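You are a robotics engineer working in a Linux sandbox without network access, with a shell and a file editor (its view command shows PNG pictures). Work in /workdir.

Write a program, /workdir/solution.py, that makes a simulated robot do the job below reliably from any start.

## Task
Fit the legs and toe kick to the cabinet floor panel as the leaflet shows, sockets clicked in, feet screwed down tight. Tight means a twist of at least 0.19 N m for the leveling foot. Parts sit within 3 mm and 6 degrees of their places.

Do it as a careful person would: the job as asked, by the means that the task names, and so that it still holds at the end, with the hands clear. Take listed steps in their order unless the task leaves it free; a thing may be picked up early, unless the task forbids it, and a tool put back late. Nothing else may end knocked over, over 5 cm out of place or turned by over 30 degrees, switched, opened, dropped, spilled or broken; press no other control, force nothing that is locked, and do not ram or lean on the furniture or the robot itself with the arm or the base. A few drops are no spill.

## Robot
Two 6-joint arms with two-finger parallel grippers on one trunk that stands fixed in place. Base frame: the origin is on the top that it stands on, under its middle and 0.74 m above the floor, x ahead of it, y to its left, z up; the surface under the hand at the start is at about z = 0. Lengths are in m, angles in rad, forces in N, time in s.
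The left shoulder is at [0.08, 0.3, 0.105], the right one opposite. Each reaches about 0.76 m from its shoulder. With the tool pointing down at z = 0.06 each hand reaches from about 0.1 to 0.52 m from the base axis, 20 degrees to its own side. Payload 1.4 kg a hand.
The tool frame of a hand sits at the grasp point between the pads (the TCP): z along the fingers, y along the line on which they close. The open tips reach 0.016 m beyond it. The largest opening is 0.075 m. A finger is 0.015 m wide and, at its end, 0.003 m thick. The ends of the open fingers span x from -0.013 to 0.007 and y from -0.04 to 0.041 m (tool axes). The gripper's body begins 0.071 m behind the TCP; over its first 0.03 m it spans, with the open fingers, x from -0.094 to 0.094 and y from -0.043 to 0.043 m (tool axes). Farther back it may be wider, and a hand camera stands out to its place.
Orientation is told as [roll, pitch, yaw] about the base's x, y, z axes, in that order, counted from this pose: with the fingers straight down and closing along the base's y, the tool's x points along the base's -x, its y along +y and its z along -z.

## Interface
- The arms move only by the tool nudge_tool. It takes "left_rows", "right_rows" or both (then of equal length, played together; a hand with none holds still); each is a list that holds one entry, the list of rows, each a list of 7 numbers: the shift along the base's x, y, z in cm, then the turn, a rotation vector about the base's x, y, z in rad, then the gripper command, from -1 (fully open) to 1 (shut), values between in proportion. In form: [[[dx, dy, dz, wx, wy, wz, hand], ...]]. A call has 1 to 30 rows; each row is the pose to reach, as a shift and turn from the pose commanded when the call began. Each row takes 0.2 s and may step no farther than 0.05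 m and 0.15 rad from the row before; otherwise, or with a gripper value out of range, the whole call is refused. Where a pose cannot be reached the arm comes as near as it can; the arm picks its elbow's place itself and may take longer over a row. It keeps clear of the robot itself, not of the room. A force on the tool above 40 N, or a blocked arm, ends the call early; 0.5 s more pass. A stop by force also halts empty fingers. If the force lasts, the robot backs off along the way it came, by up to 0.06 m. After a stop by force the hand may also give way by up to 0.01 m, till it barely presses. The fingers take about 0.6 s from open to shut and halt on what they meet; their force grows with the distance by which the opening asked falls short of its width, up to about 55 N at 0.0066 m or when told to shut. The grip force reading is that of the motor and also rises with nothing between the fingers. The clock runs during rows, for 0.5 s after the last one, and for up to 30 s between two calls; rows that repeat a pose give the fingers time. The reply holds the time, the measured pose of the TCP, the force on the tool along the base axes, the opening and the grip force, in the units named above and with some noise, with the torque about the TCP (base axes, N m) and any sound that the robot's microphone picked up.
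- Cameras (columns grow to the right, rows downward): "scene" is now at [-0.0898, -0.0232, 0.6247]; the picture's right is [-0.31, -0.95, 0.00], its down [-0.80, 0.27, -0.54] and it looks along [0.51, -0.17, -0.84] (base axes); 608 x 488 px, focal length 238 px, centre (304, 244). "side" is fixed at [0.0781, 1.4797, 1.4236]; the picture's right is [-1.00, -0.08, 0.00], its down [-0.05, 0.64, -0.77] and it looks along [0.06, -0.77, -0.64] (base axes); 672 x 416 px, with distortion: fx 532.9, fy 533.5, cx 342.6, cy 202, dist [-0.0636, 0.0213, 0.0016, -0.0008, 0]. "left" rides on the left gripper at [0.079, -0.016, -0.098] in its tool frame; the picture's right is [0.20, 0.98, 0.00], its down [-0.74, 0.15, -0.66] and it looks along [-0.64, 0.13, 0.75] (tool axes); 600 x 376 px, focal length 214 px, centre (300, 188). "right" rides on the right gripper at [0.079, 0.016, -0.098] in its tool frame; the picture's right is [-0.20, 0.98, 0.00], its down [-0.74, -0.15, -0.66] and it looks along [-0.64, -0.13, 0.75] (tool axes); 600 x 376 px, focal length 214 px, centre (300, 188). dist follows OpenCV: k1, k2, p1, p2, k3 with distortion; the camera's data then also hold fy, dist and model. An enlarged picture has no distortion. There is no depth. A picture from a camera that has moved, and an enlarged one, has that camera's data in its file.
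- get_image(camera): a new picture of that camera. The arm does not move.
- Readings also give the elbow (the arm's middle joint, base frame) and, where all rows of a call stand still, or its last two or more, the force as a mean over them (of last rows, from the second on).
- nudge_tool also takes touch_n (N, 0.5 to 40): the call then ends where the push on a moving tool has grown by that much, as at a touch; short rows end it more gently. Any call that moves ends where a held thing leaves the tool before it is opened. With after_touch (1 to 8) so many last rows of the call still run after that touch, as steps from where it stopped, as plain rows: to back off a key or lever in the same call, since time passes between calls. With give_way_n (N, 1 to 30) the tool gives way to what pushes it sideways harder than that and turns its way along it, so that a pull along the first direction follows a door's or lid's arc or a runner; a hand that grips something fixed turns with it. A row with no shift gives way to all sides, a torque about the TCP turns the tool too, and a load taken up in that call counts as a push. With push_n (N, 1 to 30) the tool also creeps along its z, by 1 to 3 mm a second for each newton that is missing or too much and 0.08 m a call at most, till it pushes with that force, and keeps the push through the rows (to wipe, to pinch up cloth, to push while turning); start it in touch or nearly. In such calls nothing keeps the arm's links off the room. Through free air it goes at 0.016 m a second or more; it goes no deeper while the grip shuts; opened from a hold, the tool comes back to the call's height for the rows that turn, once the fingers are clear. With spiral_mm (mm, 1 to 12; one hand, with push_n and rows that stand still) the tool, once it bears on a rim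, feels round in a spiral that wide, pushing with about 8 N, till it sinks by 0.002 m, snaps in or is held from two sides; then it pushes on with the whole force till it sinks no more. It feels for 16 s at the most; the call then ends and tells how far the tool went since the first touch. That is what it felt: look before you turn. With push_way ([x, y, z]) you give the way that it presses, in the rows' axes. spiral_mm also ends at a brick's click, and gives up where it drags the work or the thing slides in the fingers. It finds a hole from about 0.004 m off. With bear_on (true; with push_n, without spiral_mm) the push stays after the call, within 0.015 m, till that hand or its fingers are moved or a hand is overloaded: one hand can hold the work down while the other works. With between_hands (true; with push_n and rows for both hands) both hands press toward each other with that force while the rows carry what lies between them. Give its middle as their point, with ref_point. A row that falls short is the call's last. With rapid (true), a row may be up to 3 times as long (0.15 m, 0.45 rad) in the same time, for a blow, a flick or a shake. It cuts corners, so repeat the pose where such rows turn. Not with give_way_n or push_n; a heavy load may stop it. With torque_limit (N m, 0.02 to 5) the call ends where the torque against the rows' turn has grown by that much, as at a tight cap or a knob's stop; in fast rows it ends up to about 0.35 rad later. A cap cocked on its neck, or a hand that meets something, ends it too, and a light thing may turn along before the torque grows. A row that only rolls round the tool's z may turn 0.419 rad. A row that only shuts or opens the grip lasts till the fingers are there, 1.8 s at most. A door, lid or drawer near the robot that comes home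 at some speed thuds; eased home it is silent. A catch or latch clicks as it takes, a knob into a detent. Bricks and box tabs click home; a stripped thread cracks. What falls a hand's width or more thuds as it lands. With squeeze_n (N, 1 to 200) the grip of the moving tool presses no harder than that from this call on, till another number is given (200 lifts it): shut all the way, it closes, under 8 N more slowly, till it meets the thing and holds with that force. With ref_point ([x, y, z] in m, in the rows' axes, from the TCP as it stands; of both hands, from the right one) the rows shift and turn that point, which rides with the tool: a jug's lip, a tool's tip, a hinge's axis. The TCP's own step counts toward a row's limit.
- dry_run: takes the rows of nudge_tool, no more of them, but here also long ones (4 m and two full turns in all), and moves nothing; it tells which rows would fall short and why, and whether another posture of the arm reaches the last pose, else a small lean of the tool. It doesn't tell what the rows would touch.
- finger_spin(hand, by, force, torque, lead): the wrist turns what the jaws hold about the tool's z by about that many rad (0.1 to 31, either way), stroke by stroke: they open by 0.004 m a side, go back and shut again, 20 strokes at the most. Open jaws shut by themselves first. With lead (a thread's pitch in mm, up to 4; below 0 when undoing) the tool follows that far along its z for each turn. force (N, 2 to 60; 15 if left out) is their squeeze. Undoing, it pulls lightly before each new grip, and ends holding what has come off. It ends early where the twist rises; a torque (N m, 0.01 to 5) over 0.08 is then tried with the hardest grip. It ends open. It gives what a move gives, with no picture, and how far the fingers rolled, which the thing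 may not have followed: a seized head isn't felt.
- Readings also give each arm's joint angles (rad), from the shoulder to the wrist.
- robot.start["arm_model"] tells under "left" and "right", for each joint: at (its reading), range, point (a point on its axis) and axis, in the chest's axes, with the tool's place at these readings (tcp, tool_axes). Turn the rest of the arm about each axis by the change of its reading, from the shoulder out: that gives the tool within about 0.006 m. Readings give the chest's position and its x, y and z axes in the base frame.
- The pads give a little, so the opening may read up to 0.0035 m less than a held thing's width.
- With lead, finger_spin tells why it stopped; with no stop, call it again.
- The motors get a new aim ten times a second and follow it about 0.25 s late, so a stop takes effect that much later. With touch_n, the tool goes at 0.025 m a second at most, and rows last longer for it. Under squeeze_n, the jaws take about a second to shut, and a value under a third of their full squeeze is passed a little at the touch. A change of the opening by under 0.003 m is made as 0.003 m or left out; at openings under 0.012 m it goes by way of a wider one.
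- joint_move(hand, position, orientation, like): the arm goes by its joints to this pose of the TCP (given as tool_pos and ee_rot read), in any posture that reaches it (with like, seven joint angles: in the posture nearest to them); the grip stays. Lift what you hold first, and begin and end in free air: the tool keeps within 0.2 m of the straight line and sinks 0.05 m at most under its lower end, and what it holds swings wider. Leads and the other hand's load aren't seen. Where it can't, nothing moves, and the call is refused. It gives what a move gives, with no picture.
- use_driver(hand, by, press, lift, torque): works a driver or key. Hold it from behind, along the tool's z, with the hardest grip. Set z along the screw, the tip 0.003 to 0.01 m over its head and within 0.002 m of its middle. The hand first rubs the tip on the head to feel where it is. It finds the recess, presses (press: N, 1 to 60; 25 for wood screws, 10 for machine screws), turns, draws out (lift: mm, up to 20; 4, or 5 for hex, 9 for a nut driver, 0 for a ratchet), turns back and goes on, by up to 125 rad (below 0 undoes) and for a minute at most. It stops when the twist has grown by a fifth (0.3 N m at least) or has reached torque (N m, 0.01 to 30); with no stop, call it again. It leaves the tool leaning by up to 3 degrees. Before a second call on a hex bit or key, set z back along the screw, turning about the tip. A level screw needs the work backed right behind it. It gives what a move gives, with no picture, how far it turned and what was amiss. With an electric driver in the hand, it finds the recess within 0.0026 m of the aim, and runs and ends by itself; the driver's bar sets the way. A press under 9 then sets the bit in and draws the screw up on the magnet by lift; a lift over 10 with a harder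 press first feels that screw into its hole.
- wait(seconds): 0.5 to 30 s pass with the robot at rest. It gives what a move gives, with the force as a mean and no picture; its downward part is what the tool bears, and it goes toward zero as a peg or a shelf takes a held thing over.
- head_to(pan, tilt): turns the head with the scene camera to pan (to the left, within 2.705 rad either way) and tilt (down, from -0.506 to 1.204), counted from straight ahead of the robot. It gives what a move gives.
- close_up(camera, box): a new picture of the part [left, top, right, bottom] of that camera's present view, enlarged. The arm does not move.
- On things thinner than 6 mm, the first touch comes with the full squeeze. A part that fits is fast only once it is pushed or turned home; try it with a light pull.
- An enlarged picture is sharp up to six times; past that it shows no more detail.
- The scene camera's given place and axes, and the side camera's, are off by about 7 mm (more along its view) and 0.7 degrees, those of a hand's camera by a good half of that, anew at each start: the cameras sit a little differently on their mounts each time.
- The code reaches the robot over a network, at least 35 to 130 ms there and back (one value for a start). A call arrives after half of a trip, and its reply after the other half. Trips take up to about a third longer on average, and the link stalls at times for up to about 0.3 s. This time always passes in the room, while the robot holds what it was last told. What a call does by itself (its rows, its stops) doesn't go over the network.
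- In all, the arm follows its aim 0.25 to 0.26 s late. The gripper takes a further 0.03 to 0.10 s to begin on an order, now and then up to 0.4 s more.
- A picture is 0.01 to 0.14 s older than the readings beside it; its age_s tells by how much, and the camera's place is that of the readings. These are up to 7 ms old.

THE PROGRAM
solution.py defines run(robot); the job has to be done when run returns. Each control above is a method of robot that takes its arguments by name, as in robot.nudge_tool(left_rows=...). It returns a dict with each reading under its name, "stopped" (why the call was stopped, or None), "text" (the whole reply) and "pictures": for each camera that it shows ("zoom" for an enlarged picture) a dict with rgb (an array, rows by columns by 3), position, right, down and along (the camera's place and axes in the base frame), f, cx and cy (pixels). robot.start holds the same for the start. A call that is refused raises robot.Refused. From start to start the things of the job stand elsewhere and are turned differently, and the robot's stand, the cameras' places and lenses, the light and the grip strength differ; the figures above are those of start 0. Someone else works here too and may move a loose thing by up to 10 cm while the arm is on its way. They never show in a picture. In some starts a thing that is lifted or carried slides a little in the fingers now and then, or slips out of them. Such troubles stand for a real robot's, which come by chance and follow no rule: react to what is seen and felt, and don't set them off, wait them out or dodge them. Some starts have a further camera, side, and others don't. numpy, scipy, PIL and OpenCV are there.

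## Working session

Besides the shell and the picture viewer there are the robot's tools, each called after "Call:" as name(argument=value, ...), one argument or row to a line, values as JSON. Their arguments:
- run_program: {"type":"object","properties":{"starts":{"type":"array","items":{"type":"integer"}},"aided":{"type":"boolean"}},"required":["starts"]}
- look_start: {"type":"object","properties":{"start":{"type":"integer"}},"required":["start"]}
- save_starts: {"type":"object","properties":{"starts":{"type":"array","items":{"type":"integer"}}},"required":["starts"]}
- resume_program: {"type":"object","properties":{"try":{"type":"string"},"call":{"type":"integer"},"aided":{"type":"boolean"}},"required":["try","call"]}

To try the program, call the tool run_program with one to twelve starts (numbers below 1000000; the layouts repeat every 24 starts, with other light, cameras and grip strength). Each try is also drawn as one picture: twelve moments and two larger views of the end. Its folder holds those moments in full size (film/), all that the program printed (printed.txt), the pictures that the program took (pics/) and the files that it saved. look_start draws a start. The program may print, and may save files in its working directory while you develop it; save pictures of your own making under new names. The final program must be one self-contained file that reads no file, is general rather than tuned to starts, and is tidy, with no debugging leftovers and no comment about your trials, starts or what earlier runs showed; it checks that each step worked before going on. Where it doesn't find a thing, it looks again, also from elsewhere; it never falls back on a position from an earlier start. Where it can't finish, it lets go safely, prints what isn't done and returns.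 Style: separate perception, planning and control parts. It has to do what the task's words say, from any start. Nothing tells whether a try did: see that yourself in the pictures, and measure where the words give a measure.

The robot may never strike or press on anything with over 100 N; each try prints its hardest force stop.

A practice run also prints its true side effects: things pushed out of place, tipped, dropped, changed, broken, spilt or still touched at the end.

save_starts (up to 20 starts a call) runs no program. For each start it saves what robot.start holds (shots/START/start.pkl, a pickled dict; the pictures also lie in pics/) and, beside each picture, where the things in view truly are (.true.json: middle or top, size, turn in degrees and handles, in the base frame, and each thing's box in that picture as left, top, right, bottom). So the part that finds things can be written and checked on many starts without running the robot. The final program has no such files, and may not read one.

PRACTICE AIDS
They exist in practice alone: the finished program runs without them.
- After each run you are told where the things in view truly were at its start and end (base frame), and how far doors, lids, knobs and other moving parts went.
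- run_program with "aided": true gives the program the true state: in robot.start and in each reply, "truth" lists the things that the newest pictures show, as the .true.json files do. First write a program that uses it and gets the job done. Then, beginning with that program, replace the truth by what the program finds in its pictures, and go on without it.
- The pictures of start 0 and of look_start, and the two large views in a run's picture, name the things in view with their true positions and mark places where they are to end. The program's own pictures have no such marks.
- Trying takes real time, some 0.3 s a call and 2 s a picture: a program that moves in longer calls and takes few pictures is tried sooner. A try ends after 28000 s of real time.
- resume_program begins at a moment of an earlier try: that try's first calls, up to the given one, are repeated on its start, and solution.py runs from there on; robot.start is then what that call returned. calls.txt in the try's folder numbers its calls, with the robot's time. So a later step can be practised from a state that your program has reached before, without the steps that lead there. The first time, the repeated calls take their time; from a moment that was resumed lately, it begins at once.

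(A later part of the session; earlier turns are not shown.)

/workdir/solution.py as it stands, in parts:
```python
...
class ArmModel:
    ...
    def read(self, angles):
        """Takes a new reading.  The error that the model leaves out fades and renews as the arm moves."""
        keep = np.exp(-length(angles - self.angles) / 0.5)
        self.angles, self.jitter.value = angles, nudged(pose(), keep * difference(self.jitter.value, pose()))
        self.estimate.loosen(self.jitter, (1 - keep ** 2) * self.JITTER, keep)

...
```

View /workdir/runs/059_start159/film.png

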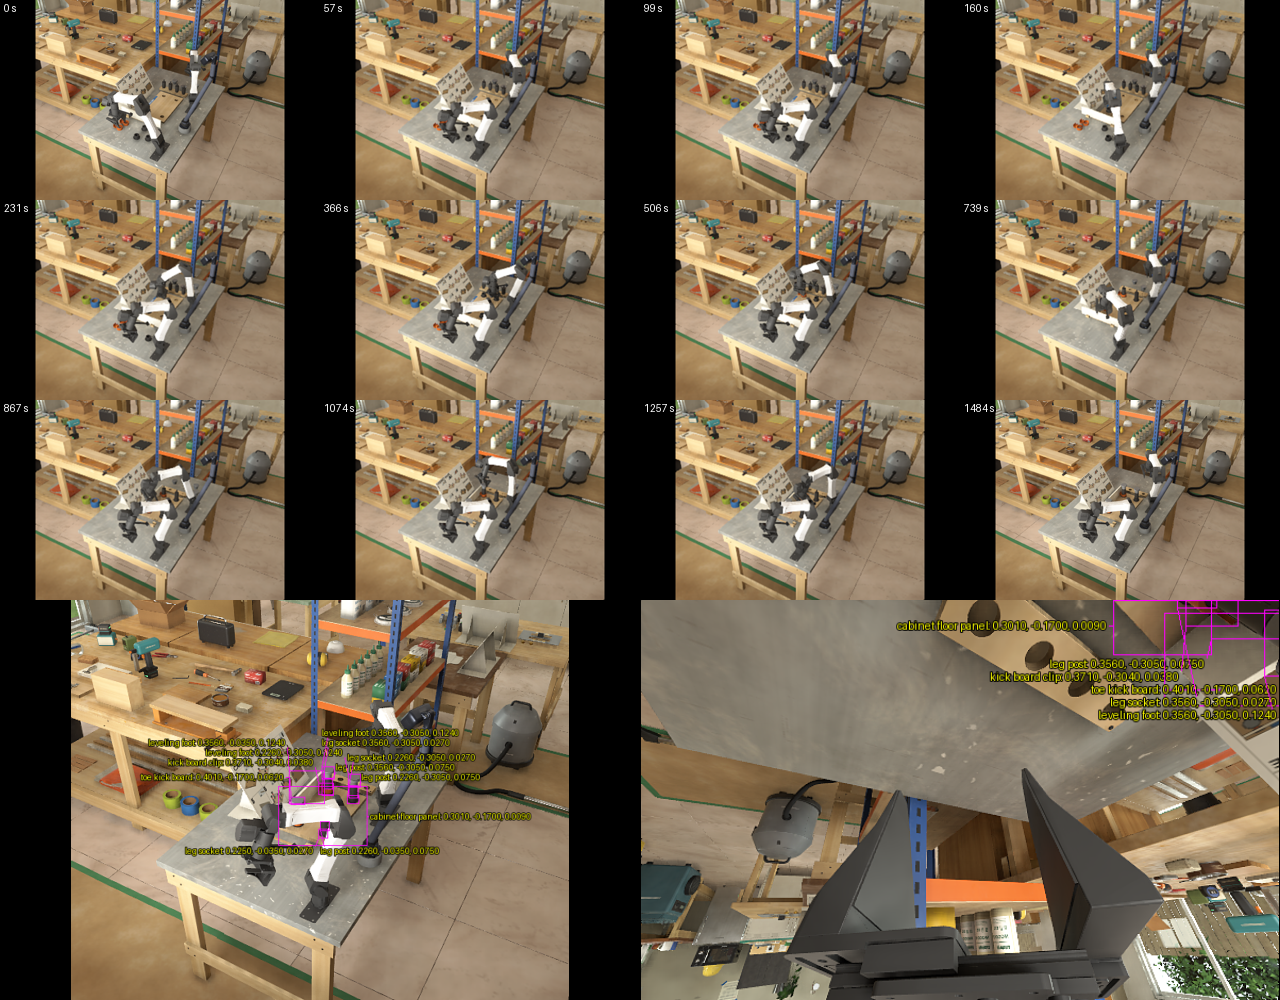

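```bash
cd /workdir && cp solution.py solution_final_059.py; grep -h "FITTED leg socket" runs/058_start15[0-5]/out.txt | cut -c1-120; ls runs/059_start159 runs/059_start159/film
```

```text
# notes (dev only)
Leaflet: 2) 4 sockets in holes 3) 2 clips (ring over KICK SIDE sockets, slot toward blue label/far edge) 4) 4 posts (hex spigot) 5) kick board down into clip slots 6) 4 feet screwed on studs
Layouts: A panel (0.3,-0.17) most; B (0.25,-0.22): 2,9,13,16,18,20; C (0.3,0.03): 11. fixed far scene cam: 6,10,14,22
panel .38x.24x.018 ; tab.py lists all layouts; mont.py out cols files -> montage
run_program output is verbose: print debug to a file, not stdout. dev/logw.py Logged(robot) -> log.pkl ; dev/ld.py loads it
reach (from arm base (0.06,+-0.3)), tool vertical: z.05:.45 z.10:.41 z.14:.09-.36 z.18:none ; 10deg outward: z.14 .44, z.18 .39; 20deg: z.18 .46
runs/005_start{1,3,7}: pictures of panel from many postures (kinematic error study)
panel frame (x toward kick side): holes x=-0.075,+0.055 y=+-0.135 r=.0173 ; blue label x .099-.119 y +-.1
kin error model that fits to .4mm/.1deg: base pose 6 (sd 8mm,1deg) + joint offsets (wrist ~2.5deg, others .7deg) + cam mount (4mm,.4deg) + small sag (dev/g3.py)
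TCP is 0.044 off the roll joint axis (tool +x); body x in [-.094,0], camera on +x side. Plan: joint EKF (arm calib + part poses) w/ edge fitting, hand cams only; analytic IK + grasp search + regrasp for handover
[65 167s] FITTED leg socket [ 0.1  -0.19 -0.38  9.89  6.07  3.61]
[96 242s] FITTED leg socket [ 0.15 -0.09 -0.65 -1.55  9.07  3.64]
[125 305s] FITTED leg socket [-0.17 -0.16 -0.38 11.19 -1.37 -9.64]
[156 385s] FITTED leg socket [ 0.36  0.44 -0.3  -8.26  6.45  1.  ]
[87 244s] FITTED leg socket [ 0.02  0.08 -0.18 -1.23  5.44 -5.55]
[116 307s] FITTED leg socket [  0.32  -0.2   -0.38   3.71   4.96 -12.64]
[143 366s] FITTED leg socket [ -0.11  -0.01  -0.23  -4.88   3.38 -11.32]
[198 473s] FITTED leg socket [ 0.16  0.14 -0.32 -3.53  5.33 -7.7 ]
[77 210s] FITTED leg socket [ 0.07 -0.33 -0.55  4.62  1.89 -0.73]
[117 307s] FITTED leg socket [ 0.14  0.28 -0.29 -4.05  2.24  0.03]
[148 374s] FITTED leg socket [ 0.18 -0.06 -0.57 -3.23  3.08 -3.5 ]
[205 474s] FITTED leg socket [ 0.04  0.15 -0.17 -2.09  3.88 -6.03]
[82 238s] FITTED leg socket [-0.01 -0.15 -0.24  5.5   4.81  1.47]
[114 310s] FITTED leg socket [ 0.12  0.11 -0.51 -4.47  4.21 -1.93]
[142 374s] FITTED leg socket [ 0.17  0.06 -0.47 -2.85  2.9   1.12]
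[182 447s] FITTED leg socket [ 0.28  0.04 -0.4  -3.53  1.63 -2.89]
[100 263s] FITTED leg socket [ 0.17 -0.09 -0.56  5.47  5.23  3.13]
[130 336s] FITTED leg socket [ 0.08  0.23 -0.51 -1.94  3.08 -7.8 ]
[159 398s] FITTED leg socket [ 0.1   0.03 -0.56 -1.75  1.22 -7.33]
[191 484s] FITTED leg socket [-0.05  0.36 -0.3  -0.95 -1.94  4.67]
[67 199s] FITTED leg socket [-0.18 -0.07 -0.19 -0.98  4.71 -2.85]
[97 267s] FITTED leg socket [ 0.26 -0.2  -0.45  2.72  4.88 -5.72]
[125 323s] FITTED leg socket [ -0.2    0.01  -0.31   2.14   8.15 -14.98]
[172 409s] FITTED leg socket [ 0.15  0.21 -0.28 -1.41  2.9   2.88]
runs/059_start159:
calls.txt
film
film.png
pics
printed.txt
solution.py

runs/059_start159/film:
00_0s.png
01_57s.png
02_99s.png
03_160s.png
04_231s.png
05_366s.png
06_506s.png
07_739s.png
08_867s.png
09_1074s.png
10_1257s.png
11_1484s.png
```

```bash
cd /workdir && for s in 152 150 154; do echo == $s; grep -E "turned|   foot |FITTED lev" runs/058_start$s/out.txt | cut -c1-90 | awk '{a[NR]=$0} /foot True/{for(i=NR-7;i<=NR;i++)print a[i]; print ""}'; done | sed 's/\[[0-9]* [0-9]*s\]//' | cut -c1-60 | paste - - - - - - - - - | sed 's/turned//g; s/  */ /g; s/\t/|/g' | cut -c1-260
```

```text
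== 152| 1.2 h 1.6 0.13 0.02 | 1.4 h 1.6 0.13 0.02 | 1.6 h 1.6 0.17 0.06 | 1.8 h 1.6 0.29 0.18 | 1.93 h 1.6 0.28 0.17 | 2.07 h 1.6 0.4 0.29 | 2.13 h 1.6 0.45 0.34 | foot True 0.6276878078003978
| 2.62 h 0.6 0.1 -0.01 | foot False -0.3846772329692827| 0.2 h -0.4 0.09 -0.02 | 0.4 h -0.4 0.14 0.03 | 0.6 h -0.4 0.22 0.11 | 0.8 h -0.4 0.39 0.28 | 0.86 h -0.4 0.42 0.31 | foot True -0.6916815175146557
| foot False 0.24743529075482718| 0.2 h 0.2 0.11 -0.01 | 0.4 h 0.2 0.19 0.07 | 0.6 h 0.2 0.31 0.19 | 0.72 h 0.2 0.29 0.17 | 0.86 h 0.2 0.47 0.35 | 0.92 h 0.2 0.45 0.33 | foot True -0.10790294905491105
| 1.0 h 1.0 0.14 0.03 | 1.2 h 1.0 0.13 0.02 | 1.4 h 1.0 0.2 0.09 | 1.6 h 1.0 0.23 0.12 | 1.79 h 1.0 0.42 0.31 | 1.85 h 1.0 0.34 0.23 | 1.92 h 1.0 0.43 0.32 | foot True 0.419151444412888
|== 150| 1.8 h 2.2 0.11 -0.01 | 2.0 h 2.2 0.17 0.06 | 2.09 h 2.2 0.15 0.03 | foot False 1.1513631892243055| 0.2 h 1.2 0.31 0.19 | 0.32 h 1.2 0.38 0.26 | 0.38 h 1.2 0.47 0.35 
 foot True 1.2044102182690308|| 1.8 h 0.9 0.09 -0.01 | 2.0 h 0.9 0.19 0.09 | 2.09 h 0.9 0.17 0.07 | foot False -0.02520633427990915| 0.2 h -0.0 0.28 0.18 | 0.33 h -0.0 0.39 0.29 | 0.39 h -0.0 0.41 0.31 
 foot True -0.10020494100455857|| 0.2 h 1.3 0.07 -0.02 | 0.4 h 1.3 0.09 0.0 | 0.6 h 1.3 0.11 0.02 | 0.8 h 1.3 0.24 0.15 | 0.96 h 1.3 0.31 0.22 | 1.05 h 1.3 0.35 0.26 | 1.11 h 1.3 0.4 0.31 
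 foot True 0.8339087387633642|| 1.2 h 1.6 0.12 0.02 | 1.4 h 1.6 0.17 0.07 | 1.6 h 1.6 0.19 0.08 | 1.75 h 1.6 0.36 0.25 | foot False 0.9247843172444786| 0.2 h 0.9 0.33 0.22 | 0.29 h 0.9 0.41 0.3 
 foot True 0.9478320193900547||== 154| 1.2 h 1.1 0.14 -0.01 | 1.4 h 1.1 0.15 0.0 | 1.6 h 1.1 0.15 0.0 | 1.8 h 1.1 0.15 0.0 | 2.0 h 1.1 0.36 0.21 | 2.1 h 1.1 0.39 0.24 
 2.17 h 1.1 0.46 0.31 | foot True 0.21184278931254963|| 3.14 h 1.3 0.18 0.06 | foot False -0.09851585800457752| 0.2 h -0.1 0.27 0.15 | 0.36 h -0.1 0.34 0.22 | 0.45 h -0.1 0.38 0.26 | 0.51 h -0.1 0.4 0.28 
 0.57 h -0.1 0.48 0.36 | foot True -0.21125081280849722|| 1.6 h 1.2 0.14 0.01 | 1.8 h 1.2 0.05 -0.08 | 2.0 h 1.2 0.23 0.1 | 2.2 h 1.2 0.28 0.15 | 2.36 h 1.2 0.34 0.21 | 2.46 h 1.2 0.38 0.25 
 2.52 h 1.2 0.48 0.35 | foot True 0.07919424680320752|| 1.4 h 0.8 0.14 0.0 | 1.6 h 0.8 0.24 0.1 | 1.8 h 0.8 0.27 0.13 | 1.92 h 0.8 0.38 0.24 | foot False 0.040846495298479946| 0.2 h 0.0 0.38 0.24 
 0.27 h 0.0 0.44 0.3 | foot True 0.034727473773824014|||||||
```

```bash
cd /workdir && cat src/70_control.py
```

```text
# ======================================================================================
# Control: one arm
# ======================================================================================

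USUAL_TRAIL = np.r_[3 * MM * Z, 0, 0, 0]
TRAIL_STEP = np.repeat([8 * MM, 1.5 * DEG], 3)


class Arm:
    """Moves one arm.  Its joints are springs with friction: they trail their aims, and push as far as these lead."""

    STIFFNESS = np.array([80, 80, 80, 10, 10, 10])
    SHAKE = np.outer([1, 0, -0.8, 0, 0.6, 0, -0.4, 0], [0.010, 0, 0, 0, 0.018, 0.016])

    def __init__(self, robot, scene, hand):
        self.robot, self.scene, self.hand, self.model = robot, scene, hand, scene.arms[hand]
        self.chain, self.aim = self.model.chain, self.model.angles
        self.grip, self.load, self.heard, self.adrift = -1.0, None, "", False
        self.trail, self.twist = USUAL_TRAIL, 0.0

    def take(self, reply):
        rotation = Rotation.from_euler("xyz", reply[self.hand + "_ee_rot"]).as_matrix() @ TOOL_DOWN
        self.model.read(self.chain.backward(pose(rotation, reply[self.hand + "_tool_pos"])))
        self.model.opening, self.twist = reply[self.hand + "_width"], reply[self.hand + "_ft_torque"][2]
        self.heard += " ".join(line for line in reply["text"].splitlines() if line.startswith("heard"))
        self.reply = reply  #DEV

    def rows(self, aims):
        steps = difference(self.chain.forward(aims), self.chain.forward(self.aim)) * np.repeat([100, 1], 3)
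        return {self.hand + "_rows": [np.c_[steps, np.full(len(steps), self.grip)].tolist()]}

    def can_reach(self, tool, rise, force):
        """Asks the robot, where the hand gets near its body, whether it will come down to this pose and push there."""
        postures = self.model.postures(raised(tool, np.array([0, -0.02, rise])))
        postures = np.vstack([postures, self.pushing(tool, 1.1 * force)]) if force else postures
        space = Space(self.scene, self.hand, MAX_OPENING, alone=True)
        for posture in postures[space.own_gap(*arm_spheres(self.model, postures, space.on_tool)) < 0.025]:
            if "no clear posture" in self.robot.dry_run(**self.rows(np.linspace(self.aim, posture, 9)[1:]))["text"]:
                self.scene.refusals[self.hand].append(postures[0])
                note("REFUSED", self.hand, tool[:3, 3], postures[0])  #DEV
                return False
        return True

    def send(self, aims, grip=None):
        """Plays a row for each aim, and more where the step to it is too long."""
        aims, self.grip = self.spaced(aims, 0.045, at_least=1), self.grip if grip is None else grip
        for batch in np.array_split(aims, 1 + (len(aims) - 1) // 30):
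            reply = self.robot.nudge_tool(**self.rows(batch))
            self.take(reply)
            note_move(self, None)  #DEV
            short = re.search(r"out of reach.*?\(row (\d+): (.*?);", reply["text"])
            if reply["stopped"]:
                self.aim, self.adrift = self.model.angles, True
                raise Stopped(reply["stopped"])
            if short:
                self.aim, self.adrift = np.vstack([self.aim, batch])[int(short[1]) - 1:][:2].mean(axis=0), True
                self.scene.refusals[self.hand].append(self.model.angles)
                raise Stopped(short[2])
            self.aim = batch[-1]

    def anchor(self):
        """Rows count from the pose last commanded.  After a stop that is unknown, so this commands one outright."""
        angles, tool = self.model.angles, self.chain.forward(self.model.angles)
        orientation = Rotation.from_matrix(tool[:3, :3] @ TOOL_DOWN).as_euler("xyz")
        with contextlib.suppress(self.robot.Refused):
            self.take(self.robot.joint_move(hand=self.hand, position=tool[:3, 3].tolist(),
                                            orientation=orientation.tolist(), like=np.insert(angles, 2, 0.0).tolist()))
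            self.aim, self.adrift = angles, False
            note_move(self, "ANCHOR")  #DEV

    def spaced(self, aims, pace, at_least=0):
        """Aims along straight moves of the joints through these, with the tool going at most so far in a row."""
        fine = np.vstack([self.aim] + [np.linspace(a, b, 9)[1:] for a, b in zip([self.aim, *aims], aims)])
        tools = self.chain.forward(fine)
        steps = difference(tools[1:], tools[:-1])
        rows = np.maximum(length(steps[:, :3]) / pace, length(steps[:, 3:]) / 0.135).reshape(-1, 8) + 1e-9
        if at_least:
            rows *= np.ceil(rows.sum(axis=1, keepdims=True)) / rows.sum(axis=1, keepdims=True)
        rows = np.r_[0, np.cumsum(rows)]
        marks = np.linspace(0, rows[-1], 1 + max(1, int(np.ceil(rows[-1] - 1e-6))))[1:]
        return np.transpose([np.interp(marks, rows, joint) for joint in fine.T])

    def postures(self, tools):
        postures = self.model.postures(tools)
        if not np.isfinite(postures).all() or self.chain.slack(postures).min() < -0.1:
            raise Setback("out of reach")
        return postures

    def travel(self, goal, extra=(), opening=None):
        """Goes round the obstacles to a posture."""
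        space = Space(self.scene, self.hand, max(self.model.opening, opening or 0), self.load, extra=extra, slide=SLIDE)
        for via in space.path(goal, self.scene.random):
            self.send(self.spaced([via], 0.035), None if opening is None else grip_command(opening))
        if self.adrift:
            self.anchor()

    def move(self, tool, pace=0.015):
        """Moves the tool straight to a pose."""
        start = self.model.frame
        step = difference(tool, start)
        shares = np.linspace(0, 1, 2 + int(length(step[:3]) / 0.015 + length(step[3:]) / 0.2))[1:]
        self.send(self.spaced(self.postures(nudged(start, np.outer(shares, step))), pace))

    def rise(self, height):
        self.move(raised(self.model.frame, height))

    def get_clear(self):
        """Rises, as far as the arm can, till the hand and its load are off everything."""
        heights = np.arange(0, 0.081, 0.008)
        postures = self.model.postures(raised(self.model.frame, heights))
        gaps = Space(self.scene, self.hand, self.model.opening, self.load, alone=True).clearances(postures).min(axis=1)
        reachable = np.minimum.accumulate(self.chain.slack(postures)) > 0
        best = np.argmax(np.minimum(gaps, 0.012) * reachable + reachable + (gaps < 0.012) * 0.01 * heights)
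        if best:
            self.rise(heights[best] + 2 * MM)

    def descend(self, tool, height=0.02, free=True):
        """Comes straight down on a pose from so high above it, and returns by how much it missed.

        A fading shake at the top frees the joints that hardly turn on the way down.  If the way is free, how far
        the tool trails is learnt for the next time.
        """
        aimed = nudged(tool, -self.trail)
        way = self.postures(raised(aimed, np.linspace(height, 0, 2 + int(height / 0.008))))
        below = (aimed[2, 3] + height - self.model.frame[2, 3]) > 0.008
        lift = [self.postures(raised(self.model.frame, 0.008))] if below else []
        self.send(np.vstack([*lift, way[0], way[0] + self.SHAKE, way[1:]]))
        miss = difference(self.model.frame, tool)
        learnt = free * np.clip(np.repeat([0.7, 0.5], 3) * miss, -TRAIL_STEP, TRAIL_STEP)
        self.trail = np.clip(self.trail + learnt, -2 * TRAIL_STEP, 2 * TRAIL_STEP)
        return miss

    def lower(self, tool):
        """Carries a downward stroke on to a pose."""
        heights = np.linspace(self.model.frame[2, 3] - tool[2, 3], 0, 5)[1:]
        self.send(self.postures(raised(nudged(tool, -self.trail), heights)))

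    def pushing(self, tools, force, sideways=np.zeros(3)):
        """Aims at which the tool, held at these poses, pushes down with this force and so much sideways."""
        postures = self.postures(tools)
        tool, axes, joints = self.chain.frames(postures)
        levers = np.cross(axes, apply(tool, [self.load.pose.value[:3, 3] if self.load else PAD]) - joints)
        push = sideways - np.multiply.outer(force, Z)
        return postures + (levers @ push[..., None])[..., 0] / self.STIFFNESS

    def holds(self, kind):
        return -5 * MM < self.model.opening - kind.width < 2.5 * MM

    def set_grip(self, command):
        self.send(np.array([self.aim] * 2), command)

    def look(self, zoom_on=None):
        """A picture from this hand's camera; enlarged, if points in the room are given to zoom on."""
        if zoom_on is None:
            return View(self.scene, self.hand, self.robot.get_image(camera=self.hand)["pictures"][self.hand])
        whole = self.robot.start["pictures"][self.hand]
        size = np.array(whole["rgb"].shape[1::-1])
        points = apply(inverse(self.model.frame @ self.model.mount.value), zoom_on)
        pixels = points[:, :2] / points[:, 2:] * whole["f"] + (whole["cx"], whole["cy"])
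        half = size / 2 * np.clip(((np.ptp(pixels, axis=0) + 20) / size).max(), 0.3, 1.0)
        middle = np.clip((pixels.min(axis=0) + pixels.max(axis=0)) / 2, half, size - half)
        box = np.r_[middle - half, middle + half].astype(int).tolist()
        return View(self.scene, self.hand, self.robot.close_up(camera=self.hand, box=box)["pictures"]["zoom"])


def grip_command(opening):
    return float(np.clip(1 - 2 * opening / MAX_OPENING, -1, 1))
```

```bash
cd /workdir && cat > dev/unused.py <<'E'
import ast,re,collections
src=open('/workdir/solution.py').read(); t=ast.parse(src)
words=collections.Counter(re.findall(r'[A-Za-z_]\w*',src))
for n in ast.walk(t):
    if isinstance(n,(ast.FunctionDef,ast.ClassDef)) and words[n.name]<2 and not n.name.startswith('__'): print('unused def',n.name)
    if isinstance(n,ast.FunctionDef):
        st={x.id for x in ast.walk(n) if isinstance(x,ast.Name) and isinstance(x.ctx,ast.Store)}|{a.arg for a in n.args.args}
        ld={x.id for x in ast.walk(n) if isinstance(x,ast.Name) and isinstance(x.ctx,ast.Load)}
        if st-ld-{'_','self','cls'}: print('unused local',n.name,st-ld-{'_','self','cls'})
sa={x.attr for x in ast.walk(t) if isinstance(x,ast.Attribute) and isinstance(x.ctx,ast.Store)}
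la={x.attr for x in ast.walk(t) if isinstance(x,ast.Attribute) and isinstance(x.ctx,ast.Load)}
print('attrs never read',sa-la)
for n in t.body:
    if isinstance(n,ast.Assign):
        for x in ast.walk(n):
            if isinstance(x,ast.Name) and isinstance(x.ctx,ast.Store) and words[x.id]<2: print('unused const',x.id)
E
python dev/unused.py; grep -nE "open\(|pickle|truth|print\(|import " solution.py; grep -nE "  # |^# [A-Z]|^ +# " solution.py | cut -c1-150; grep -niE "\b(trial|run [0-9]|start [0-9]|debug|todo|earlier)" solution.py
```

```text
unused local colour_fits {'blue'}
attrs never read set()
7:import contextlib
8:import functools
9:import itertools
10:import re
12:import cv2
13:import numpy as np
14:from scipy.sparse.csgraph import dijkstra
15:from scipy.spatial import ConvexHull
16:from scipy.spatial.transform import Rotation
2444:                print(f"Setback: {str(setback)[:90]}")
2490:    print("Not fitted: " + ", ".join(undone) if undone else "All parts are fitted and the feet are tight.")
39:# Geometry
229:# The parts, the fixtures and the gripper.  A part's origin is the middle of its underside.
233:HOLES = [(0.055, 0.135), (0.055, -0.135), (-0.075, 0.135), (-0.075, -0.135)]  # kick side first
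236:FLANGE_TOP = PANEL_TOP + SOCKET_FLANGE_TOP - SOCKET_SPIGOT  # of a fitted socket, over the table
243:BOARD_PLAY = 15 * DEG  # how far the board can tip in its stands
295:    inset = 0.22 * MM  # its eased edges make it look a little smaller than it is
350:FINGER_TINT = np.array([1.1, 1.0, 0.88])  # their grey in the workshop's warm light
352:                   (-0.05, -0.071, 0.024), (-0.071, -0.089, 0.024)]  # height, back edge, thickness
400:# Kinematics
479:# Perception: edge models in single pictures.  Poses here are in the camera's frame.
752:# Perception: one Kalman filter for the poses of all things and the errors of both arms
959:# Perception: the scene, and what one picture tells about it
1120:                if thing.kind is PANEL:  # either it has moved, or the arm is not where it was reckoned to be
1304:# Planning: free space, paths and viewpoints
1309:SLIDE = 0.018  # how far a load may slide down in the fingers unnoticed
1492:# Planning: grips and hand-overs
1716:# Control: one arm
1881:# Control: making the joints
1963:            if "snap" in arm.heard:  # it may have clicked in askew, so it is rocked flat
2029:            needed = self.TIGHT if self.strained else 1.3 * self.TIGHT  # one reading alone may be noise
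2057:# The job
2109:    # ---- finding things
2238:    # ---- carrying
2349:    # ---- assembling
```

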